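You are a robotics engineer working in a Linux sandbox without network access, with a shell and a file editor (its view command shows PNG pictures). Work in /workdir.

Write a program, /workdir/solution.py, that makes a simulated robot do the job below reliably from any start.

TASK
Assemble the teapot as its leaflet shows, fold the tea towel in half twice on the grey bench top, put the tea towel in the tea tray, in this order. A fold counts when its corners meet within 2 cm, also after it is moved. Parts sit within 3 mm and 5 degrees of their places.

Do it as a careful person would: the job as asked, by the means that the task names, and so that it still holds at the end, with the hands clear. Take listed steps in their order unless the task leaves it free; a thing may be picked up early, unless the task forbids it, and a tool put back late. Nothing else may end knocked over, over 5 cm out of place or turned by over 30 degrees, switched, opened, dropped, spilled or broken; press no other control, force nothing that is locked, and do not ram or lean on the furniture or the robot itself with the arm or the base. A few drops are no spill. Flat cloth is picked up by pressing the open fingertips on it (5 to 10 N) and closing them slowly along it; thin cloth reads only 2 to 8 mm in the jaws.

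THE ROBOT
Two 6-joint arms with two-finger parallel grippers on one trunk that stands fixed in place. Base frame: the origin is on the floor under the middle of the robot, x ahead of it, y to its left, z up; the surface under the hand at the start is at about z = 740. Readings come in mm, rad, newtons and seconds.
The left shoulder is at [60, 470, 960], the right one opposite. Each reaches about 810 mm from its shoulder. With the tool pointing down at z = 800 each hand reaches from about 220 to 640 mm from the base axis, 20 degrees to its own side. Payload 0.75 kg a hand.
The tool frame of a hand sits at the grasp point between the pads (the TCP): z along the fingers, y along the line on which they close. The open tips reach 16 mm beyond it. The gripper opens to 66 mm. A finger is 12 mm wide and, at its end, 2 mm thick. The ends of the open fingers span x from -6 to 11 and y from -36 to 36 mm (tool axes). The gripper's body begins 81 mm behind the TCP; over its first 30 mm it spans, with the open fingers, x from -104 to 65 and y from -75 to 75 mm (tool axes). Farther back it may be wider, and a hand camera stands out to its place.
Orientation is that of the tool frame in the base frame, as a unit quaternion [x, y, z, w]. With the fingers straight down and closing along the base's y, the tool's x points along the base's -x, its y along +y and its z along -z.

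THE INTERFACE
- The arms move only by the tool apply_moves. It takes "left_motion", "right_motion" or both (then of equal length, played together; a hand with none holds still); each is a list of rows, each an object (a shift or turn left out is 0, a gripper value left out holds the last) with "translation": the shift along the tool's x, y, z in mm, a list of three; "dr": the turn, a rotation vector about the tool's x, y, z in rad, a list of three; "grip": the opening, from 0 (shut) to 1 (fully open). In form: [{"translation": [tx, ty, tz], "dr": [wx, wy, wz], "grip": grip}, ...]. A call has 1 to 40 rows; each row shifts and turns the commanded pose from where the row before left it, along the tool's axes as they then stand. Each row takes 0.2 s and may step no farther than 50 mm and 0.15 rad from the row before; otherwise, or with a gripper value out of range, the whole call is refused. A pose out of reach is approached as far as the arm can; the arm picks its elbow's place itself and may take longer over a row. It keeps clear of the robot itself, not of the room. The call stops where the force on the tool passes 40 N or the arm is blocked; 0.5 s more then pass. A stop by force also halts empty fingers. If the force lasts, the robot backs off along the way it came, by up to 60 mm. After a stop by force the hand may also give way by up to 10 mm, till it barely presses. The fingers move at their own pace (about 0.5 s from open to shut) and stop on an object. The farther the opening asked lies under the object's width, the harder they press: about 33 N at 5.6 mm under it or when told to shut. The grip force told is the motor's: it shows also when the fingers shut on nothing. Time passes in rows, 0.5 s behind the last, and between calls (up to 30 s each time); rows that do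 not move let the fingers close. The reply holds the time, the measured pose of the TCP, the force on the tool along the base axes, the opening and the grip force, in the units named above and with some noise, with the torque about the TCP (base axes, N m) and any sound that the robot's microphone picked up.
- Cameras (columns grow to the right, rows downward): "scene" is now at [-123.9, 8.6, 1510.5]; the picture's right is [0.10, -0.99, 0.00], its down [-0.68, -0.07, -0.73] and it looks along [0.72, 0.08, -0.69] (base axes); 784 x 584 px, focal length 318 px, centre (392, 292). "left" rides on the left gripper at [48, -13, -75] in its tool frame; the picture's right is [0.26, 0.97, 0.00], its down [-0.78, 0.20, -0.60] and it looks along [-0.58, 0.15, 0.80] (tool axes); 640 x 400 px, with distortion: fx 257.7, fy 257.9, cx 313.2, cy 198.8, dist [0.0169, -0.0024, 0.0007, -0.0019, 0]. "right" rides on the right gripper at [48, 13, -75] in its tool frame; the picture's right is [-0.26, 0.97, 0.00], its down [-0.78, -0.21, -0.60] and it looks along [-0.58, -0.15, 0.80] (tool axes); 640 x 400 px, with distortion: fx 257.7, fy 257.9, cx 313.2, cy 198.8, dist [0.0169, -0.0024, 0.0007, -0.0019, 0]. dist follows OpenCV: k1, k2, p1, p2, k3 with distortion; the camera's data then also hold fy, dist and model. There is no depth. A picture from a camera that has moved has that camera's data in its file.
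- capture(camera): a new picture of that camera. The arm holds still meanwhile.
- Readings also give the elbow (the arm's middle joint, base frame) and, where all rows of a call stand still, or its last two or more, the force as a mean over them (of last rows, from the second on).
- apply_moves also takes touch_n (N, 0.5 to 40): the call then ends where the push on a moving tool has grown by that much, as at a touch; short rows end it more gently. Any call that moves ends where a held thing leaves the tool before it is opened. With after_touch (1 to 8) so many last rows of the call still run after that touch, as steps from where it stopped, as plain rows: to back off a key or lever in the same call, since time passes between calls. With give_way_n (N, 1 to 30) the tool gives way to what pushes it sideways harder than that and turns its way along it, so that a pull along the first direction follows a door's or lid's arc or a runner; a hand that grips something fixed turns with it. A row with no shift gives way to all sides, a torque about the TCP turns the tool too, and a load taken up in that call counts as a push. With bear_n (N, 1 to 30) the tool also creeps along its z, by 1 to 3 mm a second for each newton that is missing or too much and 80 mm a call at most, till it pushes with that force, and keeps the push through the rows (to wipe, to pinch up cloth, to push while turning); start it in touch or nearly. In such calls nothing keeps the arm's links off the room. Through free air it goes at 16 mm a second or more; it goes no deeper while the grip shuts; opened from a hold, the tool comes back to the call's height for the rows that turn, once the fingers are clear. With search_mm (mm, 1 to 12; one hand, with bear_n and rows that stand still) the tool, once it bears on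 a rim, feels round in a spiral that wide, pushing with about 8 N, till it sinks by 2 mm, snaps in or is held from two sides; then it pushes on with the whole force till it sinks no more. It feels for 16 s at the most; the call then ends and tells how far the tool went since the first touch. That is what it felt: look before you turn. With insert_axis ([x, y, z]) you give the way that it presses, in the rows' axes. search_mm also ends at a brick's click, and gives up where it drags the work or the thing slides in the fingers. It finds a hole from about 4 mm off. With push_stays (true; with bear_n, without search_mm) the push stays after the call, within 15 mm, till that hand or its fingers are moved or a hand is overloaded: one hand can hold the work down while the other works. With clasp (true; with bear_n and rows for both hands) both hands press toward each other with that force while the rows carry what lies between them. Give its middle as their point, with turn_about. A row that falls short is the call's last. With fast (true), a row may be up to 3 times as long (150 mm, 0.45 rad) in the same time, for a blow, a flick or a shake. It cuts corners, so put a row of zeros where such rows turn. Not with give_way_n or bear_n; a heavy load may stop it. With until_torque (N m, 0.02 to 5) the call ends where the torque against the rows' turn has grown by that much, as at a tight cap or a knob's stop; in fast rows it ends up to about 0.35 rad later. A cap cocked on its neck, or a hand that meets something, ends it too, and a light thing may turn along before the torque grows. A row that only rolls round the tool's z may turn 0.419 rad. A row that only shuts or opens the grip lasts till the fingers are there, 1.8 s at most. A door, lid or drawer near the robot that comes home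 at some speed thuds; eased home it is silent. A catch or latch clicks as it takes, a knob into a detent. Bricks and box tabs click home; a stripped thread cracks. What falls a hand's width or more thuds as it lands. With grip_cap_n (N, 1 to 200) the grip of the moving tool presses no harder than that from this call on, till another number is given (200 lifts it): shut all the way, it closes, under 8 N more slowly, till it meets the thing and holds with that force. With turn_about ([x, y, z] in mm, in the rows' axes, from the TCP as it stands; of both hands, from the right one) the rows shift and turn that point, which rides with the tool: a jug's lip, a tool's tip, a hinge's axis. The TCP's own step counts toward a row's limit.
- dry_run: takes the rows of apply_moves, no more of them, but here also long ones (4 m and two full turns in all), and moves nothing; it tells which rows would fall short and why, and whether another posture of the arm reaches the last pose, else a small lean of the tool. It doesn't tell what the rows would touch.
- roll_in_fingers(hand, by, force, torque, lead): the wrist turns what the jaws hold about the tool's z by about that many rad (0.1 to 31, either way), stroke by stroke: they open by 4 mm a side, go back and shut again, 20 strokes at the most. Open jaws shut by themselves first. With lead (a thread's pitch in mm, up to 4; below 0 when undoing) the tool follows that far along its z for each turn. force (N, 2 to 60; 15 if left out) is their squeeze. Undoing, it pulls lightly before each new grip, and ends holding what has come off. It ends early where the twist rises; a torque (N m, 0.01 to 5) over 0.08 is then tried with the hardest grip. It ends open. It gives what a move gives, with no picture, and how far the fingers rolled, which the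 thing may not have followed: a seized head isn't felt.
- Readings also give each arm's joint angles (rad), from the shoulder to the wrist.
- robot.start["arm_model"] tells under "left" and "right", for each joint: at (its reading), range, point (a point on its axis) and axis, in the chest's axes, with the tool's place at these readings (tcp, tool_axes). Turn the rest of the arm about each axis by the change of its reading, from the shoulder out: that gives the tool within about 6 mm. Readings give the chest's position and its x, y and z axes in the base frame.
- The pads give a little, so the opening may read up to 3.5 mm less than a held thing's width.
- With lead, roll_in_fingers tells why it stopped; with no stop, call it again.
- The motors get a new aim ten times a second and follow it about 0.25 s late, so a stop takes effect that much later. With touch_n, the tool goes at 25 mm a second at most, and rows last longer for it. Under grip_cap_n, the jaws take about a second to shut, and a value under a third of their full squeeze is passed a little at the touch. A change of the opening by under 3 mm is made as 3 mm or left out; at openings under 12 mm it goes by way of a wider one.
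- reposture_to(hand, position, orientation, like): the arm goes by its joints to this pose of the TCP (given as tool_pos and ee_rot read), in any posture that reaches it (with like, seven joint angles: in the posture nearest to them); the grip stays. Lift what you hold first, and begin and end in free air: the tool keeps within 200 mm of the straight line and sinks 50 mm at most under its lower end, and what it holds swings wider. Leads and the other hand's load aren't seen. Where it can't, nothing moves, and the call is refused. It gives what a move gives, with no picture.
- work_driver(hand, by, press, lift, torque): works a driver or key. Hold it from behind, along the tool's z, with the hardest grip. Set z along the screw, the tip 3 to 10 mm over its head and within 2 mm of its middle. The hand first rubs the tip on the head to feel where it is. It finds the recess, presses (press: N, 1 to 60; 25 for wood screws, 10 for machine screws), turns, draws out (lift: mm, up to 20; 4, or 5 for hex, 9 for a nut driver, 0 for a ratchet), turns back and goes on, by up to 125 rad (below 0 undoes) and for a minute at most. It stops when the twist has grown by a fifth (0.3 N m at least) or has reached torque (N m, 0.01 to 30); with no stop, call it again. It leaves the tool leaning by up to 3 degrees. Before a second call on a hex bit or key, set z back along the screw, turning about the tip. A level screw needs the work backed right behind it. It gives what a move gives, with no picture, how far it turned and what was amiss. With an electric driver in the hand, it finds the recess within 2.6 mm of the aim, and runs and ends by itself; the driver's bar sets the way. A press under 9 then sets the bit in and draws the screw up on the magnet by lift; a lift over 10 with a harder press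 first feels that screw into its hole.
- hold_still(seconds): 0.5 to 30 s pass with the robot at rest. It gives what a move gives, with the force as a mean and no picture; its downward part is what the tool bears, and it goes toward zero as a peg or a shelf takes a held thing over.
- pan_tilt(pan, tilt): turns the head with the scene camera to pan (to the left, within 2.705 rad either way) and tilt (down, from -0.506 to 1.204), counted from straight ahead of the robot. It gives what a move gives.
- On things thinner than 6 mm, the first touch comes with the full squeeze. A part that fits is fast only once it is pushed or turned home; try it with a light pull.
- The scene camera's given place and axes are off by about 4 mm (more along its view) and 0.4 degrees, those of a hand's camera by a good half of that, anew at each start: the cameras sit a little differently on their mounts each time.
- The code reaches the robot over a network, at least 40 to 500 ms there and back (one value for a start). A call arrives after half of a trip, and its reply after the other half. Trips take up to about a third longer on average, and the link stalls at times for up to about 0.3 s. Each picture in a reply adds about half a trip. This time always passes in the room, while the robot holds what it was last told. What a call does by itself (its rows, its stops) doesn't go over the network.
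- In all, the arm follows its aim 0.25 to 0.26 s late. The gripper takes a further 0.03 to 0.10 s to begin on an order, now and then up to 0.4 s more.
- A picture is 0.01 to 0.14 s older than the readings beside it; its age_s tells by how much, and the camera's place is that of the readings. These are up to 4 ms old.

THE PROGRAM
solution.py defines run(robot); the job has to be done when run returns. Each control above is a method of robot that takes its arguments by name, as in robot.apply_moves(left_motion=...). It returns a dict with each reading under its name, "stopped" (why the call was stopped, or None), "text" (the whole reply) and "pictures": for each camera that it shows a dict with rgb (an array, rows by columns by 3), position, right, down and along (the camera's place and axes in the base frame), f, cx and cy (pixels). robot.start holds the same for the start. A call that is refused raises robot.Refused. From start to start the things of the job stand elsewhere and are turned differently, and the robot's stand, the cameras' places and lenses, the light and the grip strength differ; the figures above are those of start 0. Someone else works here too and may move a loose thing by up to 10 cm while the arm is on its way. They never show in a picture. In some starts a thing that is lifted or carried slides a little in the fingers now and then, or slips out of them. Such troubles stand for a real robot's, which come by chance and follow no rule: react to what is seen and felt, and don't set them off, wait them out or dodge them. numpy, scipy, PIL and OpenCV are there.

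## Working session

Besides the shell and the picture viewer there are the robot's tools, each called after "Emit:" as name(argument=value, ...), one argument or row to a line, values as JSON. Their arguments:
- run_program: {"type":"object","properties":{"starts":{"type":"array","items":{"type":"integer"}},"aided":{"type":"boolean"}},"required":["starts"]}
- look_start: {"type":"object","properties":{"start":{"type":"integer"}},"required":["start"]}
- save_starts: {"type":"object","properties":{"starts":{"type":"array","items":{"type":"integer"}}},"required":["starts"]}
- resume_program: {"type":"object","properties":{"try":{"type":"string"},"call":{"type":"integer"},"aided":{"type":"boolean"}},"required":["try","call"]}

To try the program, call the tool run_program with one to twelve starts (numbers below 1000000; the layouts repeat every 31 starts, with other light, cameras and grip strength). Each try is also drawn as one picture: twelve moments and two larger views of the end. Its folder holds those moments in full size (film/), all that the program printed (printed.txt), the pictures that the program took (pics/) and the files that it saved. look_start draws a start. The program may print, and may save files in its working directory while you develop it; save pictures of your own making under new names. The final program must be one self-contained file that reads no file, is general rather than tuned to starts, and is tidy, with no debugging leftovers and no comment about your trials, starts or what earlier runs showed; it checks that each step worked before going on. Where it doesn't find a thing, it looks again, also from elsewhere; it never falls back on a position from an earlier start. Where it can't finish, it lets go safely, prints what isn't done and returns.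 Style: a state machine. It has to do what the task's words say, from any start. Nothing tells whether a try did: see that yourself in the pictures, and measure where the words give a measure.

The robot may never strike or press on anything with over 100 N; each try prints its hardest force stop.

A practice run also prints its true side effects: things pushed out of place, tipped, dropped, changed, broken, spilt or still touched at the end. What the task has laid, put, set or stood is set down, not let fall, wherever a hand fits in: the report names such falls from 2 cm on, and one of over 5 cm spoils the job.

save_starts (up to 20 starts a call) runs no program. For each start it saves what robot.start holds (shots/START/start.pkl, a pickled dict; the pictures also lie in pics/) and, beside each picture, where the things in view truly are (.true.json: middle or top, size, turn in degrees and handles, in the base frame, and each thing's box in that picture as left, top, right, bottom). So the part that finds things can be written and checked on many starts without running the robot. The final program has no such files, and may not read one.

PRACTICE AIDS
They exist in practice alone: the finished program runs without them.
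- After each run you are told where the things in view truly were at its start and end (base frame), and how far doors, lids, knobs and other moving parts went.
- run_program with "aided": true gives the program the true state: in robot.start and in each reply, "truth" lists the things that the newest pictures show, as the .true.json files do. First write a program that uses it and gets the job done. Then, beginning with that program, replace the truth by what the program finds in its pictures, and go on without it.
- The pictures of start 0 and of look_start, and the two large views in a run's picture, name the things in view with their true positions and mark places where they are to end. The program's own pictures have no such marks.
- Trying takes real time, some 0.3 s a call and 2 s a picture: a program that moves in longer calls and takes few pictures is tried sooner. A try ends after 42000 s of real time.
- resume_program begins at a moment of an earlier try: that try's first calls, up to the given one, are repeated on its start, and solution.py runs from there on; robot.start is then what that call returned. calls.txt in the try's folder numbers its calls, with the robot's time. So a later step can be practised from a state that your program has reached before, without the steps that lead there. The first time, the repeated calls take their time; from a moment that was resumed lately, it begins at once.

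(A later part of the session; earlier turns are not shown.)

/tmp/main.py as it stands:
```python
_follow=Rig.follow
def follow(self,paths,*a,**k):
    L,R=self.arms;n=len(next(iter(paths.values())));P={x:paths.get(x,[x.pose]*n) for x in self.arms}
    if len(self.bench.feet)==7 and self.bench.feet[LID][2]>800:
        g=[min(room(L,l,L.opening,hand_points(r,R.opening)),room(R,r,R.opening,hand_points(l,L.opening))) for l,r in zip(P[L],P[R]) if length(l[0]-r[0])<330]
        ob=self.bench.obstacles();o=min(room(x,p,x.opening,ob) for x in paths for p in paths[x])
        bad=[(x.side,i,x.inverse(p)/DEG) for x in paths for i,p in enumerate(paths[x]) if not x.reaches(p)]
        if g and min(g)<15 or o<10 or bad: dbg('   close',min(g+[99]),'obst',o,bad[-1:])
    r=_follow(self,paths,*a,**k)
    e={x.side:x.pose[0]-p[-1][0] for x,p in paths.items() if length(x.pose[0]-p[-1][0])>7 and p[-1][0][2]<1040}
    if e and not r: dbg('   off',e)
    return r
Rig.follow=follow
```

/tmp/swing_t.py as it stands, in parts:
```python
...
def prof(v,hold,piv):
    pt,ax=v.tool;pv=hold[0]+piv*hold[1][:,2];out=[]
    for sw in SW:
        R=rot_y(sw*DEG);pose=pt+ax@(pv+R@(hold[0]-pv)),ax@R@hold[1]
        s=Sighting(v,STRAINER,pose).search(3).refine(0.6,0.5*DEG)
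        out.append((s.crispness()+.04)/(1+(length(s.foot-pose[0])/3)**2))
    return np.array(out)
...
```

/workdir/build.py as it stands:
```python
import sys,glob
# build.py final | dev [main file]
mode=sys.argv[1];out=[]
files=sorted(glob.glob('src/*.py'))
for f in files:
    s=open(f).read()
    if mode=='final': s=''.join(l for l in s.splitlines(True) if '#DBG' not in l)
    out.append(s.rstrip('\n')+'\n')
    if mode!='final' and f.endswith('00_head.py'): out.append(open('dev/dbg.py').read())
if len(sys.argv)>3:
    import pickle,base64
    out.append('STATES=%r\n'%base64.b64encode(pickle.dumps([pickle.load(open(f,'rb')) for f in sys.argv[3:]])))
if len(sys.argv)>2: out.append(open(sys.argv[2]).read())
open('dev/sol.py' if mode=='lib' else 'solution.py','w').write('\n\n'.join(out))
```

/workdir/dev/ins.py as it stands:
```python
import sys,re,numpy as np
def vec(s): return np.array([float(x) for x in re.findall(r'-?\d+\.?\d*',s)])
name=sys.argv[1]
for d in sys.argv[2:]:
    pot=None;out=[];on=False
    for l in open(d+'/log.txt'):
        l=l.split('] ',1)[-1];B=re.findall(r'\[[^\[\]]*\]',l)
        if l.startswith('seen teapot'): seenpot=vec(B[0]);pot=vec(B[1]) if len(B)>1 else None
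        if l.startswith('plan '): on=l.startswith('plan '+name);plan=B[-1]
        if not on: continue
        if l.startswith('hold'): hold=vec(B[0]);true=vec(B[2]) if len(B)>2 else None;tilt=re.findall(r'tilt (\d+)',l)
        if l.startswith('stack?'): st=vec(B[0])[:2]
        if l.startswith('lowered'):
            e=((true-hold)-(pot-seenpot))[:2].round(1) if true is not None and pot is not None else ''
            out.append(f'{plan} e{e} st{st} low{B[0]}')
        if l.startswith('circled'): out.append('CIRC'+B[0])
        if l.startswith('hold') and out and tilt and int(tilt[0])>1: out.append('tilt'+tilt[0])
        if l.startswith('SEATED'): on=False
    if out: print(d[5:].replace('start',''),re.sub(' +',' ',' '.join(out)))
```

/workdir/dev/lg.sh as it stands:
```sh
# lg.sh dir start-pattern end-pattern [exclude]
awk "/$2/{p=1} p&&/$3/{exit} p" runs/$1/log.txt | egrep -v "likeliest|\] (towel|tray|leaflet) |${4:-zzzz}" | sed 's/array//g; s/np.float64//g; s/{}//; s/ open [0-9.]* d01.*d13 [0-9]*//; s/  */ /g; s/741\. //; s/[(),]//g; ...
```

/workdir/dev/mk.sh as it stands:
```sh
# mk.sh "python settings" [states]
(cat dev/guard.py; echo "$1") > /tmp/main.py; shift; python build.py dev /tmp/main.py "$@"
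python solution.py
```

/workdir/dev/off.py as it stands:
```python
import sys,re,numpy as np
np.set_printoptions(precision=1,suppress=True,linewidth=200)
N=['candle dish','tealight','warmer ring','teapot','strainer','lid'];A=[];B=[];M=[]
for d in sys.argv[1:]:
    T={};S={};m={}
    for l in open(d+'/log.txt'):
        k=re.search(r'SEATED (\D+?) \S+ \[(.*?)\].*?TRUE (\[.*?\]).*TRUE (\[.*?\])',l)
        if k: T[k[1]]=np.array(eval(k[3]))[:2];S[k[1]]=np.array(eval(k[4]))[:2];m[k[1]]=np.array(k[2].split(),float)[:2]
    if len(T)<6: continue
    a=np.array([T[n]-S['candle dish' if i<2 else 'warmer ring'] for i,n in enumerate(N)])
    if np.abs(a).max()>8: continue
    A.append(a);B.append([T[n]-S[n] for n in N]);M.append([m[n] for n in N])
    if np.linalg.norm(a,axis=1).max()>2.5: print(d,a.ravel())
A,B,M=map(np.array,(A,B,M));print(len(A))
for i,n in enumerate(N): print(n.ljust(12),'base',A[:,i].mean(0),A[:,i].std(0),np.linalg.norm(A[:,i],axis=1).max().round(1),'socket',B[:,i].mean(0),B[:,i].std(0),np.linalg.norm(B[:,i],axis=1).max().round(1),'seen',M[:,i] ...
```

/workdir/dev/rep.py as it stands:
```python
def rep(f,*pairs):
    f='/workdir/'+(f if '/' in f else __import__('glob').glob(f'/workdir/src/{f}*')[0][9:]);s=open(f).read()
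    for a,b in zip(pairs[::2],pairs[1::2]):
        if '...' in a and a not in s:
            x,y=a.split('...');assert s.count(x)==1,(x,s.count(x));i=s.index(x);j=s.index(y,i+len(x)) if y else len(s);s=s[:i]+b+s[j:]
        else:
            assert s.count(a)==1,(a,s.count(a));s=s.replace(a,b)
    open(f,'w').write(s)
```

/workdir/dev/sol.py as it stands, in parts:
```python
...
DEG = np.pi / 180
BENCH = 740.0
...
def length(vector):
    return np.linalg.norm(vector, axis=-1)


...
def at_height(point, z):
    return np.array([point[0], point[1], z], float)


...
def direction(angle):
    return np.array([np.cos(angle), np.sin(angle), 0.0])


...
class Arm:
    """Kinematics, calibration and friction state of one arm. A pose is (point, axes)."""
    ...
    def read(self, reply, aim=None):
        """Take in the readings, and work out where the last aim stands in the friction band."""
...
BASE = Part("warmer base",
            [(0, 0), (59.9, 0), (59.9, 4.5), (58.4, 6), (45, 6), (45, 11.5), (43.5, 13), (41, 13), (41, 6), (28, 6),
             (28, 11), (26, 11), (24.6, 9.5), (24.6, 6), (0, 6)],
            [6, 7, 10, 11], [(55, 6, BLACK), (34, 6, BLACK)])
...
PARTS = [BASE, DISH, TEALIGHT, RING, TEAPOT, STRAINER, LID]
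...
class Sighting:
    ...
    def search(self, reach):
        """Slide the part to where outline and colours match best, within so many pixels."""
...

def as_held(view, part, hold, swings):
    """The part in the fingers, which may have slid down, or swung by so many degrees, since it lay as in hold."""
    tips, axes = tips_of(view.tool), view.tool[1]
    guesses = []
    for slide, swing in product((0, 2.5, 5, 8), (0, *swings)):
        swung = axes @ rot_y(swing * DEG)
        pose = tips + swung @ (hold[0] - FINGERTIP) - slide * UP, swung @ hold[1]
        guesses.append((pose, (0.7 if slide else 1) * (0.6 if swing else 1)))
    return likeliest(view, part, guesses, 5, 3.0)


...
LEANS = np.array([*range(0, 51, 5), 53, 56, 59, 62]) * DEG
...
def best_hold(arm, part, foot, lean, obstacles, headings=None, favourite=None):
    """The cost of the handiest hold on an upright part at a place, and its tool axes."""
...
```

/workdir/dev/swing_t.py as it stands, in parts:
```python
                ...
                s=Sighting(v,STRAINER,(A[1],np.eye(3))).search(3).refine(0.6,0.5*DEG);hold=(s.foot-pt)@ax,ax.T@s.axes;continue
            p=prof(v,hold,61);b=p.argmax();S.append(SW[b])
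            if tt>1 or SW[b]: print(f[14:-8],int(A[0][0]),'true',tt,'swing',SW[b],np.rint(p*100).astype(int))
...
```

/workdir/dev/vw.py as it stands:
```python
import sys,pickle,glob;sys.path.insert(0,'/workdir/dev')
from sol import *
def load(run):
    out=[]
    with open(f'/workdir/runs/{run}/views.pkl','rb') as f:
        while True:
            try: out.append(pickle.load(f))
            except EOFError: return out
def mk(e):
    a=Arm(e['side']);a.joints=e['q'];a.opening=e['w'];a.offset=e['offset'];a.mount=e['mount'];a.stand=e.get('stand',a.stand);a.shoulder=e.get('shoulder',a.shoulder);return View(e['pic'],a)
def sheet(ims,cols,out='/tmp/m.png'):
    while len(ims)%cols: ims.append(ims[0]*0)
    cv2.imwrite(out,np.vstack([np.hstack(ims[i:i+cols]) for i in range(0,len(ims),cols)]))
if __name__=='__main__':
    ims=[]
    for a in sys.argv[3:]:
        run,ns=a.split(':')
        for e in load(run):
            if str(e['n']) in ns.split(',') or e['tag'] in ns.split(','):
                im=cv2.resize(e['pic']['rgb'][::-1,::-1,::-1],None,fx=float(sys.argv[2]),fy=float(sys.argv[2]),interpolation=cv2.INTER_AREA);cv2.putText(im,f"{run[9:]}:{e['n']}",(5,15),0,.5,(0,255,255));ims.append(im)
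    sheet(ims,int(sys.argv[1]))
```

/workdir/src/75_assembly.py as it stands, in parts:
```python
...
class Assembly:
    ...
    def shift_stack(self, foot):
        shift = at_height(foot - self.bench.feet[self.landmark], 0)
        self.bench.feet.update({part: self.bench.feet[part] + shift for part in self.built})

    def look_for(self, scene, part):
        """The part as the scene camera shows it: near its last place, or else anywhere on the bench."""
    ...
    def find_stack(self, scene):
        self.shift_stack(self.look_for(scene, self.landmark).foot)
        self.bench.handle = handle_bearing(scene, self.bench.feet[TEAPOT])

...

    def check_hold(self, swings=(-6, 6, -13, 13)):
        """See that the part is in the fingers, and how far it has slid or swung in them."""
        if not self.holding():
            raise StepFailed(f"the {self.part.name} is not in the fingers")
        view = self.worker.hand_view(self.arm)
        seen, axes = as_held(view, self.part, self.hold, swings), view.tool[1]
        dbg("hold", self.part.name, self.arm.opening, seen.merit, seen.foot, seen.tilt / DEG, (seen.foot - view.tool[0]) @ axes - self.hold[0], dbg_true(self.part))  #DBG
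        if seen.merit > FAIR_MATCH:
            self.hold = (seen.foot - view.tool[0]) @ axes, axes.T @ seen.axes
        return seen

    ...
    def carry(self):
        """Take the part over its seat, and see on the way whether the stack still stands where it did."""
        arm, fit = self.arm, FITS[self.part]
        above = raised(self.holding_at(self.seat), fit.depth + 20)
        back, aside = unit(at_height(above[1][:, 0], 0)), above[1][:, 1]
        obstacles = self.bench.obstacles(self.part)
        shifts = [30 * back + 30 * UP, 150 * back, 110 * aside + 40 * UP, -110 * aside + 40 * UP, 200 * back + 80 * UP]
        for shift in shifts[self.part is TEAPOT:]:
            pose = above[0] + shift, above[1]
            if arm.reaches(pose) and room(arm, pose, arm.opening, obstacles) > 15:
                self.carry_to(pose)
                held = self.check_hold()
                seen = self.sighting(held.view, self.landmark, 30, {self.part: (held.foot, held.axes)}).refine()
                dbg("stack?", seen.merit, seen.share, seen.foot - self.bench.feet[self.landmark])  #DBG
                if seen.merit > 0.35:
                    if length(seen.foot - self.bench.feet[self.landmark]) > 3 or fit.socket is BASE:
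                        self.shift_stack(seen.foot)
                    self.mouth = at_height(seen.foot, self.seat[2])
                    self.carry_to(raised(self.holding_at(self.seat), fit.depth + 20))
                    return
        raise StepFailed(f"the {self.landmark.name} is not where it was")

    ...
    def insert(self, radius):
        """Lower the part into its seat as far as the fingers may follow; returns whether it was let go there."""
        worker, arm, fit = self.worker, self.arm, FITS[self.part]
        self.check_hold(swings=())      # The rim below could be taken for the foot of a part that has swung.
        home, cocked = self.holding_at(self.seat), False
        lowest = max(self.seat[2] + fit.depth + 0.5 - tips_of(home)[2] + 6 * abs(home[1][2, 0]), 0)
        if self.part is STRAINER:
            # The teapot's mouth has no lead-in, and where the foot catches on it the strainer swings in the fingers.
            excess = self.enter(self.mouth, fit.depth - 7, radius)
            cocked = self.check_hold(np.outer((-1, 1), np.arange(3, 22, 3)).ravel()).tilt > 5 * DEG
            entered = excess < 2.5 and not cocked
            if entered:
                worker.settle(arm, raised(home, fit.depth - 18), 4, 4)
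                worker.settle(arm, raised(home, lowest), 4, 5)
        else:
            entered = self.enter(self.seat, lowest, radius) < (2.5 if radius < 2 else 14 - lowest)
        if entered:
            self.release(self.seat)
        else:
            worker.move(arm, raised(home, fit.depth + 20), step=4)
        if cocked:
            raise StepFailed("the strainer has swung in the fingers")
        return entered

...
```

```bash
cd /workdir && python - <<'E'
import sys;sys.path.insert(0,'dev')
from rep import rep
rep('30','''def as_held(view, part, hold, swings):
    """The part in the fingers, which may have slid down, or swung by so many degrees, since it lay as in hold."""''','''def as_held(view, part, hold, slides, swings):
    """The part in the fingers, which may have slid by so many mm or swung by so many degrees from its hold."""''',
'product((0, 2.5, 5, 8), (0, *swings))','product((0, *slides), (0, *swings))')
rep('75','def check_hold(self, swings=(-6, 6, -13, 13)):','def check_hold(self, slides=(2.5, 5, 8), swings=(-6, 6, -13, 13)):',
'as_held(view, self.part, self.hold, swings)','as_held(view, self.part, self.hold, slides, swings)',
'self.check_hold(np.outer(','self.check_hold((), np.outer(',
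'''        self.shift_stack(self.look_for(scene, self.landmark).foot)
''','''        foot = self.look_for(scene, self.landmark).foot
        if length(foot - self.bench.feet[self.landmark]) > 7:
            self.shift_stack(foot)
''','self.bench.feet[self.landmark]) > 3 or fit.socket is BASE','self.bench.feet[self.landmark]) > 2.2 or fit.socket is BASE')
E
grep -h "stack?" runs/07[678]*/log.txt | sed 's/.*\[\([^]]*\)\]$/\1/' | awk '{d=sqrt($1*$1+$2*$2); printf "%d\n", d*2}' | sort -n | uniq -c | tr '\n' ';'; python build.py lib; cd dev;  sed -i "s/prof(v,hold,61)/prof(v,hold,53)/; s/search(3).refine(0.6,0.5\*DEG)$/search(5).refine(0.6,0.5*DEG)/" swing_t.py; for i in 0 1; do python swing_t.py $i 07 068_start234 > /tmp/s$i.txt 2>&1 & done; wait; cat /tmp/s0.txt /tmp/s1.txt | sed 's/np.int64//g'; cd ..;  sh dev/lg.sh 078_start302 "plan lid" "look_at_towel" "STATE" | head -14
```

```text
     58 0;     57 1;     42 2;     31 3;     16 4;      9 5;      3 7;      1 8;      1 9;      1 20;      1 36;      1 63;      1 92;068_start234 271 true 3 swing -3 [ 7  5  5 10 13 15 16 26 16 10 10  7  8  4  8  4  4]
077_start291 248 true 6 swing -12 [ 9 11 13 24 26 26 19 16 10  8  7  4  7  6  6  5  4]
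077_start291 251 true 9 swing -9 [10 11 12 21 17 28 24 16 10  9  6  5  6  6  7  5  4]
077_start291 253 true 9 swing -9 [10 12 13 13 24 28 19 14 11 11  6  9  6  6  7  5  4]
077_start291 260 true 11 swing -12 [11 11  9 15 16 15  8 10  5 13  8  9  7  7  8  6  5]
078_start301 283 true 2 swing -3 [10  8 11 14 19 19 17 29 18 16 11  9  7  4  6  5  5]
[(-3), (0), (0), (0), (0), (0), (0), (0), (0), (0), (0), (-12), (-9), (-9), (-12), (0), (0), (0), (0), (-3), (0), (0)]
076_start258 301 true 2 swing 3 [10  8  9  9 10 17 18 22 20 28 19 17 16 11 10  5  5]
077_start287 290 true 0 swing 6 [13 13 14 11 11 10 11 17 26 19 27 17 11  9  8  7  4]
078_start296 277 true 1 swing 3 [ 7  9  9  7  5  7 13 17 23 24 12 13  9  8  6  8  3]
[(0), (0), (0), (3), (0), (0), (0), (0), (0), (6), (0), (0), (3), (0), (0), (0), (0)]
280 plan lid right [320 13.8 ] [22 10 62 10]
284 seen lid 0.94 [ 634 -235 740] 0.00 -42.47 TRUE [635 -236 756] z [740 772] tilt 0 yaw -71.0
293 FAILED the lid is not in the fingers 
296 around lid 0.66 [ 728 -199 740 ] 0.00 -7.91 TRUE [727 -199 756] z [740 772] tilt 0 yaw -69.0
296 around teapot 0.72 [419 312 785 ] 0.00 47.20 TRUE [423 311 831] z [785 877] tilt 0 yaw -179
296 plan lid right [320 13.8 ] [22 40 92 40]
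299 seen lid 0.86 [ 726 -199 740] 0.07 -177 TRUE [727 -199 756] z [740 772] tilt 0 yaw -69.0
310 hold lid 16.50 0.61 [ 725 -199 752] 0.29 [-0.6 -0. -0.3] TRUE [727 -200 768] z [752 784] tilt 0 yaw -69.0
312 hold lid 16.50 0.74 [320 14. 757] 0.32 [-0. 0. -0.3] TRUE [321 12.0 773] z [757 789] tilt 1 yaw 1.0
317 plan lid left None [-60 0 -24 0]
321 seen lid 0.90 [319 14.3 741] 0.01 177 TRUE [322 12.0 757] z [741 773] tilt 0 yaw 1.0
332 hold lid 16.80 0.77 [318 14.2 754] 0.11 [ 0. 0.2 -0.4] TRUE [322 12.0 770] z [754 786] tilt 0 yaw 1.0
334 hold lid 16.80 0.53 [392 324 939] 0.23 [ 0.2 -0.1 0.1] TRUE [394 322 954] z [937 970] tilt 0 yaw 37.0
334 stack? 0.66 1.00 [1.4 0.9 0. ]
```

```bash
cd /workdir && sh dev/mk.sh "" && cat dev/benches.py && cat > dev/reach_t.py <<'E'
import sys;sys.path.insert(0,'/workdir/dev')
import sol;from sol import *
sol.dbg=lambda *a:None
arm=Arm('right');far=np.array([[0,0,0.]])
for p in PARTS[1:]:
    out=[]
    for r in range(600,860,10):
        foot=at_height(arm.shoulder+r*direction(0.3),BENCH)
        ok=[l for l in LEANS if best_hold(arm,p,foot,l,far,[0.3])[0]<np.inf]
        if ok: out=[r,round(ok[0]/DEG)]
    print(p.name,out)
E
python dev/reach_t.py; python - <<'E'
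import glob,re,numpy as np
for f in sorted(glob.glob('/workdir/runs/0[5-7]*/log.txt')):
    L=open(f).read().split('\n');feet=None;seen=set()
    for i,l in enumerate(L):
        if '] handle' in l: feet={n:np.array(v.replace(',',' ').split(),float) for n,v in re.findall(r"\('([a-z ]+)', array\(\[(.*?)\]",l)}
        m=re.search(r'\] hold ([a-z ]+) ',l)
        if m: seen.add(m[1])
        m=re.search(r'\] (seen|around) ([a-z ]+) .*TRUE (\[.*?\])',l)
        if m and feet and m[2] not in seen:
            t=np.array(eval(m[3]))[:2];d=t-feet[m[2]]
            if np.linalg.norm(d)>20: seen.add(m[2]);print(f[14:-8],m[2].split()[-1],d.round(),t,'r',round(min(np.linalg.norm(t-[60,s*470]) for s in(1,-1))),end=' | ')
E
```

```text
import sys;sys.path.insert(0,'dev')
import sol;from sol import *
import plot;from plot import lay,px,draw,sheet,rect
sol.dbg=lambda *a:None
def load():
    out=[]
    for s,(leaf,) in enumerate(pickle.load(open('dev/benches.pkl','rb'))):
        d=lay(s);b=Bench();b.leaflet=leaf;base=at_height(d['base']['centre'],740)
        b.feet={p:base+UP*(FITS[p].seat if p in FITS else 0) for p in PARTS}
        t=d['tray'];b.tray=at_height(t.get('top',t.get('centre')),740)+TRAY_SHAPE@rot_z((t['yaw']+90)*DEG).T
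        b.towel=np.array(d['towel']['own_corners']);b.edge=d['top']['top'][0]-370;out.append(b)
    return out
def pic(s,b):
    im=draw(s);cv2.polylines(im,[px(b.leaflet)],1,(200,0,200));return im
if __name__=='__main__':
    L=[]
    for s in range(31):
        v=View(pickle.load(open(f'shots/{s}/start.pkl','rb'))['pictures']['scene']);b=Bench();b.read_flat_things(v);L.append((b.leaflet,));print(s,None if b.leaflet is None else b.leaflet[[0,3],:2].ravel())
    pickle.dump(L,open('dev/benches.pkl','wb'))
    sheet([pic(s,b) for s,b in enumerate(load()) if b.leaflet is not None],'/tmp/p.png')
candle dish [730, 45]
tealight [740, 50]
warmer ring [750, 53]
teapot [760, 56]
strainer [750, 53]
lid [740, 50]
050_start35 ring [-34.  49.] [540. 376.] r 489 | 050_start37 teapot [-1. 89.] [265. 496.] r 207 | 050_start42 dish [ 72. -17.] [615. -73.] r 682 | 055_start32 lid [-89.   8.] [ 562. -337.] r 519 | 055_start34 tealight [-43. -38.] [ 524. -466.] r 464 | 055_start39 tealight [-60.  64.] [ 619. -193.] r 624 | 057_start43 lid [ 54. -55.] [ 720. -516.] r 662 | 057_start46 tealight [-32. -80.] [ 528. -312.] r 494 | 057_start47 ring [-38.  46.] [566. 560.] r 514 | 057_start48 dish [-48. -46.] [ 687. -325.] r 644 | 057_start50 teapot [31. 74.] [349. 410.] r 295 | 058_start66 tealight [-39. -84.] [ 676. -309.] r 637 | 058_start67 lid [-30. -89.] [ 544. -428.] r 486 | 058_start78 tealight [ 60. -69.] [ 727. -422.] r 669 | 059_start102 dish [87. -5.] [ 729. -470.] r 669 | 059_start104 lid [ 13. -48.] [ 484. -384.] r 433 | 059_start97 strainer [53.  1.] [477. 457.] r 417 | 059_start99 lid [ 86. -13.] [ 778. -169.] r 779 | 060_start105 ring [  1. -64.] [566. 509.] r 508 | 060_start108 strainer [-44.  24.] [352. 540.] r 300 | 060_start109 base [36. 55.] [556. 356.] r 509 | 061_start106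 dish [76. -0.] [ 656. -251.] r 635 | 062_start118 dish [91.  1.] [ 681. -252.] r 658 | 062_start121 ring [64. 63.] [645. 484.] r 585 | 062_start135 lid [-92.  -4.] [ 379. -339.] r 345 | 064_start191 lid [ 16. -51.] [ 589. -389.] r 535 | 065_start128 tealight [69. 34.] [ 783. -191.] r 775 | 068_start219 teapot [38. 58.] [355. 436.] r 297 | 068_start220 lid [ 12. -52.] [ 461. -625.] r 430 | 068_start233 teapot [-11. -88.] [298. 308.] r 288 | 068_start236 strainer [-15. -42.] [503. 327.] r 466 | 076_start236 lid [-11.  62.] [ 741. -386.] r 686 | 076_start258 lid [-45. -60.] [ 504. -363.] r 457 | 077_start280 teapot [-8. 86.] [268. 561.] r 227 | 077_start287 dish [-57.  76.] [612. -98.] r 666 | 077_start289 ring [ 68. -27.] [502. 435.] r 443 | 077_start293 lid [ 26. -60.] [ 665. -314.] r 625 | 078_start300 tealight [-15.  86.] [593. 156.] r 619 | 078_start301 strainer [70.  8.] [616. 571.] r 565 | 078_start302 lid [92. 37.] [ 727. -199.] r 720 | 
```

Emit:
run_program(
  starts=[306,307,308,309,310,311,312,313,314,320,321,322],
  aided=true,
)

```text
start 306: the program ran to its end; ended at 1134 s after 547 calls; force stops 0; side effects: none; picture: runs/079_start306/film.png
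truly, at the start (base frame, mm): teapot warmer base middle [485.0, 259.0, 746.0], turned -88.0 degrees; candle dish middle [695.0, -423.0, 746.0], turned -178.0 degrees; tealight middle [621.0, -415.0, 748.0], turned 20.0 degrees; warmer ring middle [618.0, 305.0, 762.0], turned 88.0 degrees; enamel teapot middle [316.0, 340.0, 786.0], turned -85.0 degrees; tea strainer middle [460.0, 461.0, 773.0], turned 160.0 degrees; teapot lid middle [722.0, -278.0, 756.0], turned -74.0 degrees; tea towel middle [448.0, -65.0, 741.0], its own corners [[300.0, -268.0, 748.0], [579.0, -265.0, 760.0], [590.0, 130.0, 741.0], [309.0, 132.0, 743.0]], 100% lying open; grey bench top top [600.0, -50.0, 740.0], turned -90.0 degrees; tray top [420.0, -364.0, 746.0], turned -88.0 degrees; tea tray middle [420.0, -364.0, 749.0], turned -88.0 degrees
truly, at the end (base frame, mm): teapot warmer base middle [485.0, 259.0, 746.0], turned -88.0 degrees; warmer ring middle [484.0, 259.0, 768.0], turned 64.0 degrees; enamel teapot middle [485.0, 260.0, 831.0], turned -179.0 degrees; tea strainer middle [485.0, 260.0, 855.0], turned 135.0 degrees; teapot lid middle [486.0, 260.0, 897.0], turned -6.0 degrees; tea towel middle [424.0, -361.0, 750.0], its own corners [[326.0, -299.0, 749.0], [330.0, -300.0, 747.0], [323.0, -304.0, 751.0], [317.0, -304.0, 748.0]], 27% lying open; grey bench top top [600.0, -50.0, 740.0], turned -90.0 degrees; tray top [420.0, -364.0, 746.0], turned -88.0 degrees
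pick_part: stopped in row 6 (left hand): the held thing left the tool; the commanded pose is now the measured one
hand_over: stopped in row 8 (right hand): the held thing left the tool; the commanded pose is now the measured one
All done.

start 307: the program ran to its end; ended at 993 s after 518 calls; force stops 0; side effects: none; picture: runs/079_start307/film.png
truly, at the start (base frame, mm): teapot warmer base middle [443.0, 390.0, 746.0], turned -92.0 degrees; candle dish middle [600.0, -28.0, 746.0], turned -110.0 degrees; tealight middle [597.0, -396.0, 748.0], turned -1.0 degrees; warmer ring middle [582.0, 421.0, 762.0], turned -88.0 degrees; enamel teapot middle [293.0, 477.0, 786.0], turned -86.0 degrees; tea strainer middle [531.0, 545.0, 773.0], turned 100.0 degrees; teapot lid middle [699.0, -269.0, 756.0], turned 53.0 degrees; tea towel middle [399.0, 96.0, 741.0], its own corners [[251.0, -108.0, 741.0], [532.0, -111.0, 741.0], [541.0, 291.0, 741.0], [260.0, 294.0, 744.0]], 100% lying open; grey bench top top [550.0, 100.0, 740.0], turned -90.0 degrees; tray top [334.0, -227.0, 746.0], turned -81.0 degrees
truly, at the end (base frame, mm): teapot warmer base middle [443.0, 390.0, 746.0], turned -92.0 degrees; warmer ring middle [443.0, 390.0, 768.0], turned -91.0 degrees; enamel teapot middle [443.0, 389.0, 831.0], turned 180.0 degrees; tea strainer middle [443.0, 389.0, 855.0], turned 79.0 degrees; teapot lid middle [443.0, 389.0, 897.0], turned 145.0 degrees; tea towel middle [327.0, -222.0, 750.0], its own corners [[223.0, -172.0, 749.0], [226.0, -171.0, 747.0], [224.0, -173.0, 752.0], [222.0, -173.0, 750.0]], 27% lying open; grey bench top top [550.0, 100.0, 740.0], turned -90.0 degrees; tray top [334.0, -227.0, 746.0], turned -81.0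 degrees
All done.

start 308: the program ran to its end; ended at 1204 s after 564 calls; force stops 0; side effects: none; picture: runs/079_start308/film.png
truly, at the start (base frame, mm): teapot warmer base middle [494.0, 287.0, 746.0], turned -112.0 degrees; candle dish middle [578.0, -11.0, 746.0], turned -165.0 degrees; tealight middle [564.0, -514.0, 748.0], turned -125.0 degrees; warmer ring middle [549.0, 498.0, 762.0], turned 95.0 degrees; enamel teapot middle [268.0, 342.0, 786.0], turned 77.0 degrees; tea strainer middle [413.0, 457.0, 773.0], turned 2.0 degrees; teapot lid middle [755.0, -283.0, 756.0], turned 162.0 degrees; tea towel middle [371.0, -23.0, 741.0], its own corners [[225.0, -229.0, 741.0], [506.0, -228.0, 741.0], [511.0, 173.0, 741.0], [230.0, 173.0, 744.0]], 100% lying open; grey bench top top [550.0, 0.0, 740.0], turned -90.0 degrees; tray top [349.0, -365.0, 746.0], turned -96.0 degrees; tea tray middle [349.0, -365.0, 749.0], turned -96.0 degrees
truly, at the end (base frame, mm): teapot warmer base middle [494.0, 287.0, 746.0], turned -112.0 degrees; warmer ring middle [492.0, 287.0, 768.0], turned 69.0 degrees; enamel teapot middle [493.0, 287.0, 831.0], turned 2.0 degrees; tea strainer middle [494.0, 287.0, 855.0], turned -41.0 degrees; teapot lid middle [495.0, 288.0, 897.0], turned -63.0 degrees; tea towel middle [346.0, -360.0, 750.0], its own corners [[251.0, -287.0, 749.0], [259.0, -287.0, 747.0], [260.0, -287.0, 752.0], [259.0, -282.0, 750.0]], 27% lying open; grey bench top top [550.0, 0.0, 740.0], turned -90.0 degrees; tray top [349.0, -365.0, 746.0], turned -96.0 degrees; tea tray middle [349.0, -365.0, 749.0], turned -96.0 degrees
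seat_part: stopped in row 8 (left hand): the held thing left the tool; the commanded pose is now the measured one
go_to_part: no hand can stand the strainer up
All done.

start 309: the program ran to its end; ended at 905 s after 466 calls; force stops 0; side effects: none; picture: runs/079_start309/film.png
truly, at the start (base frame, mm): teapot warmer base middle [454.0, 319.0, 746.0], turned -95.0 degrees; candle dish middle [654.0, -127.0, 746.0], turned -89.0 degrees; tealight middle [581.0, -126.0, 748.0], turned -35.0 degrees; warmer ring middle [670.0, 485.0, 762.0], turned -165.0 degrees; enamel teapot middle [272.0, 334.0, 786.0], turned -100.0 degrees; tea strainer middle [598.0, 353.0, 773.0], turned -72.0 degrees; teapot lid middle [711.0, -458.0, 756.0], turned -179.0 degrees; tea towel middle [360.0, 8.0, 741.0], its own corners [[218.0, -201.0, 741.0], [499.0, -194.0, 741.0], [496.0, 208.0, 741.0], [214.0, 201.0, 744.0]], 100% lying open; grey bench top top [550.0, 0.0, 740.0], turned -90.0 degrees; tray top [389.0, -402.0, 746.0], turned -87.0 degrees; tea tray middle [389.0, -402.0, 749.0], turned -87.0 degrees
truly, at the end (base frame, mm): teapot warmer base middle [454.0, 319.0, 746.0], turned -95.0 degrees; warmer ring middle [454.0, 318.0, 768.0], turned 144.0 degrees; enamel teapot middle [454.0, 319.0, 831.0], turned 180.0 degrees; tea strainer middle [453.0, 319.0, 855.0], turned 25.0 degrees; teapot lid middle [453.0, 320.0, 897.0], turned -77.0 degrees; tea towel middle [395.0, -401.0, 750.0], its own corners [[290.0, -341.0, 749.0], [297.0, -339.0, 747.0], [306.0, -335.0, 752.0], [299.0, -332.0, 750.0]], 27% lying open; grey bench top top [550.0, 0.0, 740.0], turned -90.0 degrees; tray top [389.0, -402.0, 746.0], turned -87.0 degrees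; tea tray middle [389.0, -402.0, 749.0], turned -87.0 degrees
All done.

start 310: the program ran to its end; ended at 906 s after 428 calls; force stops 0; side effects: none; picture: runs/079_start310/film.png
truly, at the start (base frame, mm): teapot warmer base middle [519.0, 439.0, 746.0], turned -9.0 degrees; candle dish middle [668.0, -109.0, 746.0], turned -111.0 degrees; tealight middle [694.0, -316.0, 748.0], turned 129.0 degrees; warmer ring middle [609.0, 590.0, 762.0], turned -161.0 degrees; enamel teapot middle [327.0, 484.0, 786.0], turned -103.0 degrees; tea strainer middle [490.0, 689.0, 773.0], turned -99.0 degrees; teapot lid middle [632.0, 94.0, 756.0], turned 110.0 degrees; tea towel middle [435.0, 151.0, 741.0], its own corners [[286.0, -54.0, 742.0], [568.0, -56.0, 741.0], [577.0, 347.0, 741.0], [295.0, 349.0, 744.0]], 100% lying open; grey bench top top [600.0, 150.0, 740.0], turned -90.0 degrees; tray top [435.0, -213.0, 746.0], turned -91.0 degrees; teapot leaflet middle [791.0, 439.0, 873.0], turned -92.0 degrees
truly, at the end (base frame, mm): teapot warmer base middle [519.0, 439.0, 746.0], turned -9.0 degrees; warmer ring middle [518.0, 439.0, 768.0], turned -173.0 degrees; enamel teapot middle [519.0, 439.0, 831.0], turned -180.0 degrees; tea strainer middle [519.0, 439.0, 855.0], turned -130.0 degrees; teapot lid middle [519.0, 440.0, 897.0], turned 140.0 degrees; tea towel middle [443.0, -212.0, 750.0], its own corners [[349.0, -139.0, 749.0], [355.0, -139.0, 747.0], [358.0, -143.0, 752.0], [348.0, -140.0, 750.0]], 27% lying open; grey bench top top [600.0, 150.0, 740.0], turned -90.0 degrees; tray top [435.0, -213.0, 746.0], turned -91.0 degrees
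All done.

start 311: the program ran to its end; ended at 996 s after 495 calls; force stops 0; side effects: none; picture: runs/079_start311/film.png
truly, at the start (base frame, mm): teapot warmer base middle [440.0, 484.0, 746.0], turned 91.0 degrees; candle dish middle [704.0, -196.0, 746.0], turned 91.0 degrees; tealight middle [575.0, -112.0, 748.0], turned -114.0 degrees; warmer ring middle [598.0, 688.0, 762.0], turned -119.0 degrees; enamel teapot middle [276.0, 475.0, 786.0], turned -88.0 degrees; tea strainer middle [570.0, 430.0, 773.0], turned 113.0 degrees; teapot lid middle [651.0, -344.0, 756.0], turned 175.0 degrees; tea towel middle [385.0, 151.0, 741.0], its own corners [[236.0, -54.0, 742.0], [518.0, -56.0, 741.0], [527.0, 347.0, 741.0], [245.0, 349.0, 744.0]], 100% lying open; grey bench top top [550.0, 150.0, 740.0], turned -90.0 degrees; tray top [362.0, -237.0, 746.0], turned -95.0 degrees; teapot leaflet middle [736.0, 253.0, 873.0], turned -89.0 degrees
truly, at the end (base frame, mm): teapot warmer base middle [440.0, 484.0, 746.0], turned 91.0 degrees; warmer ring middle [441.0, 484.0, 768.0], turned -155.0 degrees; enamel teapot middle [440.0, 485.0, 831.0], turned 180.0 degrees; tea strainer middle [439.0, 485.0, 855.0], turned 0.0 degrees; teapot lid middle [439.0, 485.0, 897.0], turned -66.0 degrees; tea towel middle [358.0, -230.0, 750.0], its own corners [[266.0, -148.0, 749.0], [275.0, -150.0, 747.0], [273.0, -159.0, 752.0], [270.0, -156.0, 750.0]], 28% lying open; grey bench top top [550.0, 150.0, 740.0], turned -90.0 degrees; tray top [362.0, -237.0, 746.0], turned -95.0 degrees
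All done.

start 312: the program ran to its end; ended at 909 s after 467 calls; force stops 0; side effects: none; picture: runs/079_start312/film.png
truly, at the start (base frame, mm): teapot warmer base middle [484.0, 341.0, 746.0], turned -87.0 degrees; candle dish middle [630.0, 104.0, 746.0], turned -5.0 degrees; tealight middle [766.0, -421.0, 748.0], turned 40.0 degrees; warmer ring middle [597.0, 519.0, 762.0], turned -150.0 degrees; enamel teapot middle [317.0, 376.0, 786.0], turned -82.0 degrees; tea strainer middle [444.0, 470.0, 773.0], turned -109.0 degrees; teapot lid middle [704.0, -249.0, 756.0], turned 31.0 degrees; tea towel middle [386.0, 44.0, 741.0], its own corners [[237.0, -160.0, 741.0], [518.0, -163.0, 741.0], [528.0, 239.0, 741.0], [247.0, 242.0, 744.0]], 100% lying open; grey bench top top [600.0, 50.0, 740.0], turned -90.0 degrees; tray top [397.0, -298.0, 746.0], turned -93.0 degrees
truly, at the end (base frame, mm): teapot warmer base middle [484.0, 341.0, 746.0], turned -87.0 degrees; warmer ring middle [484.0, 342.0, 768.0], turned -163.0 degrees; enamel teapot middle [484.0, 341.0, 831.0], turned 180.0 degrees; tea strainer middle [484.0, 341.0, 855.0], turned -81.0 degrees; teapot lid middle [484.0, 341.0, 897.0], turned 116.0 degrees; tea towel middle [395.0, -293.0, 750.0], its own corners [[299.0, -222.0, 749.0], [303.0, -223.0, 747.0], [309.0, -220.0, 752.0], [306.0, -216.0, 750.0]], 27% lying open; grey bench top top [600.0, 50.0, 740.0], turned -90.0 degrees; tray top [397.0, -298.0, 746.0], turned -93.0 degrees
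go_to_part: the warmer ring is not where it was
All done.

start 313: the program ran to its end; ended at 1019 s after 501 calls; force stops 0; side effects: none; picture: runs/079_start313/film.png
truly, at the start (base frame, mm): teapot warmer base middle [469.0, 262.0, 746.0], turned -93.0 degrees; candle dish middle [584.0, -47.0, 746.0], turned 97.0 degrees; tealight middle [566.0, -428.0, 748.0], turned -140.0 degrees; warmer ring middle [552.0, 451.0, 762.0], turned 77.0 degrees; enamel teapot middle [294.0, 294.0, 786.0], turned -110.0 degrees; tea strainer middle [593.0, 237.0, 773.0], turned 23.0 degrees; teapot lid middle [448.0, -572.0, 756.0], turned 2.0 degrees; tea towel middle [402.0, -69.0, 741.0], its own corners [[241.0, -263.0, 741.0], [521.0, -284.0, 741.0], [556.0, 117.0, 741.0], [276.0, 137.0, 743.0]], 100% lying open; grey bench top top [550.0, -50.0, 740.0], turned -90.0 degrees; tray top [339.0, -379.0, 746.0], turned -92.0 degrees; tea tray middle [339.0, -379.0, 749.0], turned -92.0 degrees
truly, at the end (base frame, mm): teapot warmer base middle [469.0, 262.0, 746.0], turned -93.0 degrees; warmer ring middle [470.0, 262.0, 768.0], turned 52.0 degrees; enamel teapot middle [470.0, 263.0, 831.0], turned -180.0 degrees; tea strainer middle [469.0, 262.0, 855.0], turned 22.0 degrees; teapot lid middle [470.0, 262.0, 897.0], turned 112.0 degrees; tea towel middle [339.0, -372.0, 750.0], its own corners [[246.0, -304.0, 749.0], [250.0, -304.0, 747.0], [249.0, -302.0, 752.0], [247.0, -300.0, 750.0]], 27% lying open; grey bench top top [550.0, -50.0, 740.0], turned -90.0 degrees; tray top [339.0, -379.0, 746.0], turned -92.0 degrees; notched panel middle [460.0, 975.0, 865.0], turned -90.0 degrees; tea tray middle [339.0, -379.0, 749.0],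 turned -92.0 degrees
All done.

start 314: the program ran to its end; ended at 1164 s after 495 calls; force stops 0; side effects: none; picture: runs/079_start314/film.png
truly, at the start (base frame, mm): teapot warmer base middle [432.0, 190.0, 746.0], turned -89.0 degrees; candle dish middle [567.0, -164.0, 746.0], turned 29.0 degrees; tealight middle [715.0, -225.0, 748.0], turned 146.0 degrees; warmer ring middle [574.0, 328.0, 762.0], turned -117.0 degrees; enamel teapot middle [272.0, 297.0, 786.0], turned -99.0 degrees; tea strainer middle [425.0, 456.0, 773.0], turned 54.0 degrees; teapot lid middle [606.0, -516.0, 756.0], turned 13.0 degrees; tea towel middle [353.0, -102.0, 741.0], its own corners [[182.0, -288.0, 741.0], [462.0, -322.0, 741.0], [516.0, 77.0, 741.0], [237.0, 110.0, 744.0]], 100% lying open; grey bench top top [550.0, -100.0, 740.0], turned -90.0 degrees; tray top [334.0, -459.0, 746.0], turned -93.0 degrees; tea tray middle [334.0, -459.0, 749.0], turned -93.0 degrees
truly, at the end (base frame, mm): teapot warmer base middle [342.0, 182.0, 746.0], turned -89.0 degrees; warmer ring middle [341.0, 182.0, 768.0], turned -146.0 degrees; enamel teapot middle [341.0, 183.0, 831.0], turned 180.0 degrees; tea strainer middle [341.0, 183.0, 855.0], turned 11.0 degrees; teapot lid middle [341.0, 184.0, 897.0], turned 100.0 degrees; tea towel middle [332.0, -453.0, 750.0], its own corners [[239.0, -379.0, 749.0], [243.0, -380.0, 747.0], [243.0, -383.0, 752.0], [242.0, -379.0, 750.0]], 27% lying open; grey bench top top [550.0, -100.0, 740.0], turned -90.0 degrees; tray top [334.0, -459.0, 746.0], turned -93.0 degrees; tea tray middle [334.0, -459.0, 749.0], turned -93.0 degrees; notched panel middle [460.0, 925.0, 865.0], turned -90.0 degrees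; bulb holder middle [260.0, 940.0, 752.0], turned -90.0 degrees; notched panel middle [460.0, 975.0, 865.0], turned -90.0 degrees
seat_part: the warmer base is not where it was
All done.

start 320: the program ran to its end; ended at 1044 s after 489 calls; force stops 0; side effects: none; picture: runs/079_start320/film.png
truly, at the start (base frame, mm): teapot warmer base middle [452.0, 294.0, 746.0], turned -59.0 degrees; candle dish middle [612.0, -87.0, 746.0], turned -159.0 degrees; tealight middle [538.0, -407.0, 748.0], turned 102.0 degrees; warmer ring middle [435.0, 462.0, 762.0], turned 16.0 degrees; enamel teapot middle [288.0, 416.0, 786.0], turned -89.0 degrees; tea strainer middle [619.0, 282.0, 773.0], turned -158.0 degrees; teapot lid middle [548.0, -303.0, 756.0], turned 25.0 degrees; tea towel middle [367.0, 10.0, 741.0], its own corners [[225.0, -199.0, 741.0], [506.0, -192.0, 741.0], [503.0, 210.0, 741.0], [221.0, 203.0, 744.0]], 100% lying open; grey bench top top [550.0, 0.0, 740.0], turned -90.0 degrees; tray top [322.0, -326.0, 746.0], turned -90.0 degrees; tea tray middle [322.0, -326.0, 749.0], turned -90.0 degrees
truly, at the end (base frame, mm): teapot warmer base middle [452.0, 294.0, 746.0], turned -59.0 degrees; warmer ring middle [453.0, 295.0, 768.0], turned -13.0 degrees; enamel teapot middle [453.0, 295.0, 831.0], turned 179.0 degrees; tea strainer middle [454.0, 295.0, 855.0], turned -165.0 degrees; teapot lid middle [453.0, 295.0, 897.0], turned 112.0 degrees; tea towel middle [332.0, -320.0, 750.0], its own corners [[245.0, -240.0, 749.0], [249.0, -240.0, 747.0], [247.0, -243.0, 752.0], [244.0, -241.0, 750.0]], 27% lying open; grey bench top top [550.0, 0.0, 740.0], turned -90.0 degrees; tray top [322.0, -326.0, 746.0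], turned -90.0 degrees
All done.

start 321: the program ran to its end; ended at 944 s after 455 calls; force stops 0; side effects: none; picture: runs/079_start321/film.png
truly, at the start (base frame, mm): teapot warmer base middle [525.0, 490.0, 746.0], turned -65.0 degrees; candle dish middle [544.0, -56.0, 746.0], turned -173.0 degrees; tealight middle [623.0, 127.0, 748.0], turned 75.0 degrees; warmer ring middle [615.0, 712.0, 762.0], turned 11.0 degrees; enamel teapot middle [253.0, 528.0, 786.0], turned 76.0 degrees; tea strainer middle [481.0, 635.0, 773.0], turned 27.0 degrees; teapot lid middle [471.0, -335.0, 756.0], turned -98.0 degrees; tea towel middle [385.0, 201.0, 741.0], its own corners [[236.0, -4.0, 742.0], [518.0, -6.0, 741.0], [527.0, 397.0, 741.0], [245.0, 399.0, 744.0]], 100% lying open; grey bench top top [550.0, 200.0, 740.0], turned -90.0 degrees; tray top [335.0, -148.0, 746.0], turned -92.0 degrees; tea tray middle [335.0, -148.0, 749.0], turned -92.0 degrees; teapot leaflet middle [779.0, 401.0, 873.0], turned -81.0 degrees
truly, at the end (base frame, mm): teapot warmer base middle [525.0, 490.0, 746.0], turned -65.0 degrees; warmer ring middle [524.0, 491.0, 768.0], turned -42.0 degrees; enamel teapot middle [524.0, 492.0, 831.0], turned 1.0 degrees; tea strainer middle [525.0, 492.0, 855.0], turned 9.0 degrees; teapot lid middle [525.0, 493.0, 897.0], turned -2.0 degrees; tea towel middle [343.0, -143.0, 750.0], its own corners [[257.0, -60.0, 749.0], [261.0, -62.0, 747.0], [262.0, -61.0, 752.0], [262.0, -58.0, 750.0]], 27% lying open; grey bench top top [550.0, 200.0, 740.0], turned -90.0 degrees; tray top [335.0, -148.0, 746.0], turned -92.0 degrees
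All done.

start 322: the program ran to its end; ended at 925 s after 457 calls; force stops 0; side effects: none; picture: runs/079_start322/film.png
truly, at the start (base frame, mm): teapot warmer base middle [492.0, 349.0, 746.0], turned -116.0 degrees; candle dish middle [615.0, 22.0, 746.0], turned -83.0 degrees; tealight middle [616.0, -94.0, 748.0], turned 94.0 degrees; warmer ring middle [566.0, 573.0, 762.0], turned -157.0 degrees; enamel teapot middle [322.0, 425.0, 786.0], turned -91.0 degrees; tea strainer middle [452.0, 526.0, 773.0], turned -83.0 degrees; teapot lid middle [664.0, -460.0, 756.0], turned 72.0 degrees; tea towel middle [435.0, 51.0, 741.0], its own corners [[286.0, -154.0, 742.0], [568.0, -156.0, 741.0], [577.0, 247.0, 741.0], [295.0, 249.0, 744.0]], 100% lying open; grey bench top top [600.0, 50.0, 740.0], turned -90.0 degrees; tray top [375.0, -272.0, 746.0], turned -87.0 degrees; tea tray middle [375.0, -272.0, 749.0], turned -87.0 degrees
truly, at the end (base frame, mm): teapot warmer base middle [492.0, 349.0, 746.0], turned -116.0 degrees; warmer ring middle [490.0, 350.0, 768.0], turned 177.0 degrees; enamel teapot middle [491.0, 349.0, 831.0], turned -179.0 degrees; tea strainer middle [491.0, 349.0, 855.0], turned -107.0 degrees; teapot lid middle [491.0, 349.0, 897.0], turned 172.0 degrees; tea towel middle [372.0, -265.0, 750.0], its own corners [[270.0, -200.0, 749.0], [275.0, -200.0, 747.0], [279.0, -205.0, 752.0], [276.0, -201.0, 750.0]], 27% lying open; grey bench top top [600.0, 50.0, 740.0], turned -90.0 degrees; tray top [375.0, -272.0, 746.0], turned -87.0 degrees
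All done.
```

```bash
cd /workdir && python dev/off.py runs/079*; python dev/ins.py strainer runs/079* | grep -c CIRC; sh dev/lg.sh 079_start321 "plan warmer ring" "look_at_towel" "STATE|plan|seen" | head -40 | cut -c1-150
```

```text
runs/079_start321 [ 1.  0.  0.  0. -1.  0. -2.  2.  0.  2.  0.  3.]
12
candle dish  base [ 0.2 -0.1] [0.6 0.3] 1.0 socket [ 0.2 -0.1] [0.6 0.3] 1.0 seen [ 0.1 -0.3] [0.6 0.8]
tealight     base [-0.1  0.2] [0.8 0.6] 1.4 socket [-0.2  0.2] [0.6 0.6] 1.4 seen [0.1 0. ] [0.7 0.6]
warmer ring  base [-0.5  0.2] [1.  0.7] 2.2 socket [-0.5  0.2] [1.  0.7] 2.2 seen [-0.2 -0.2] [1.2 0.9]
teapot       base [-0.8  0.5] [0.9 0.8] 2.8 socket [-0.3  0.2] [0.6 0.8] 1.4 seen [-0.1  0.1] [0.4 0.5]
strainer     base [-0.5  0.5] [0.8 0.8] 2.2 socket [-0.3 -0.1] [0.7 0.5] 1.4 seen [-0.1 -0.1] [0.7 0.6]
lid          base [0.  0.8] [0.8 1. ] 3.0 socket [0.2 0.4] [0.6 0.5] 1.4 seen [0.5 0.1] [0.6 0.7]
1
195 hold warmer ring 3.40 0.41 [610 710 753] 0.78 [2.1 0.9 0.2] TRUE [612 711 776] z [752 799] tilt 0 yaw 8.0
197 hold warmer ring 3.40 0.41 [495 488 804] 0.32 [-0. 0. 0.1] TRUE [495 489 827] z [804 851] tilt 1 yaw -43.0
197 stack? 0.57 0.78 [-0.9 1. 0. ]
199 hold warmer ring 3.40 0.47 [525 491 774] 0.39 [ 0.2 0.1 -0.1] TRUE [525 491 797] z [774 820] tilt 1 yaw -43.0
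203 lowered [-0.8 -0.4 0.6] 0 [ 0.8 0.1 -0.5]
208 SEATED warmer ring 0.67 [-1.6 0.1 -0.1] 0.02 TRUE [524 490 768] z [746 791] tilt 0 yaw -42.0 TRUE [525 490 746] z [740 753] tilt 0 yaw -65.0
218 hold teapot 57.60 0.77 [250 525 751] 0.68 [-0.5 0.3 0.1] TRUE [251 527 798] z [750 845] tilt 1 yaw 76.0
220 hold teapot 57.60 0.79 [524 641 812] 0.20 [-0.1 0.1 -0. ] TRUE [524 642 858] z [812 904] tilt 0 yaw 0.0
220 stack? 0.53 1.00 [-0.3 2.3 -0. ]
222 hold teapot 57.60 0.82 [523 492 807] 0.25 [0. 0. 0.] TRUE [522 493 854] z [807 900] tilt 0 yaw 0.0
228 lowered [ 2. -0.2 3.3] 0 [-0.7 -0.2 1.6]
229 circled [-0.3 -0.7 0.5] [ 0.2 -1.1 -1.1]
234 SEATED teapot 0.85 [-0.4 -0.4 0. ] 0.11 TRUE [523 492 831] z [785 877] tilt 0 yaw 0.0 TRUE [524 491 768] z [746 791] tilt 0 yaw -42.0
244 hold strainer 56.90 0.32 [480 634 752] 0.53 [-0.3 0. -0.1] TRUE [481 635 786] z [752 819] tilt 0 yaw 27.0
246 hold strainer 56.90 0.63 [494 491 927] 0.62 [0.1 0.1 0. ] TRUE [495 492 961] z [927 994] tilt 1 yaw 8.0
246 stack? 0.90 0.95 [-1.1 0.1 0. ]
248 hold strainer 56.90 0.59 [525 491 898] 0.51 [ 0.3 -0. -0. ] TRUE [526 492 932] z [898 966] tilt 1 yaw 8.0
254 lowered [ 0.1 -0.1 2. ] 48 [ 1. -0.2 0.6]
255 circled [-0.4 0.2 -2.8] [3.7 0.6 0.6]
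256 hold strainer 56.90 0.64 [521 492 867] 0.47 [-0.1 -0.1 -0.1] TRUE [522 493 900] z [866 934] tilt 0 yaw 8.0
263 SEATED strainer 0.66 [-0.1 -0. 0.1] 0.05 TRUE [525 492 855] z [822 889] tilt 0 yaw 9.0 TRUE [524 492 831] z [785 877] tilt 0 yaw 1.0
276 hold lid 16.60 0.77 [ 472 -333 753] 0.10 [ 0.2 -0. -0.2] TRUE [472 -334 769] z [753 786] tilt 0 yaw -98.0
278 hold lid 16.60 0.67 [379 55.4 760] 0.13 [ 0.2 0.1 -0.3] TRUE [379 55.0 775] z [759 791] tilt 0 yaw -58.0
297 hold lid 16.60 0.80 [385 56.3 754] 0.28 [ 0.3 0.1 -0. ] TRUE [384 57.0 770] z [754 786] tilt 0 yaw -58.0
299 hold lid 16.60 0.65 [491 492 940] 0.34 [0.1 0. 0.2] TRUE [493 493 955] z [939 972] tilt 0 yaw -2.0
299 stack? 0.92 0.96 [ 0.1 -0.1 0. ]
301 hold lid 16.60 0.79 [524 492 909] 0.17 [-0. -0. 0.1] TRUE [525 493 925] z [909 941] tilt 0 yaw -2.0
306 lowered [-0.4 0.3 1.1] 0 [1. 0.3 1.2]
307 close 99 obst 6.92 []
311 SEATED lid 0.85 [-0.1 0.2 0.2] 0.04 TRUE [525 493 897] z [881 913] tilt 0 yaw -2.0 TRUE [525 492 855] z [822 889] tilt 0 yaw 9.0
```

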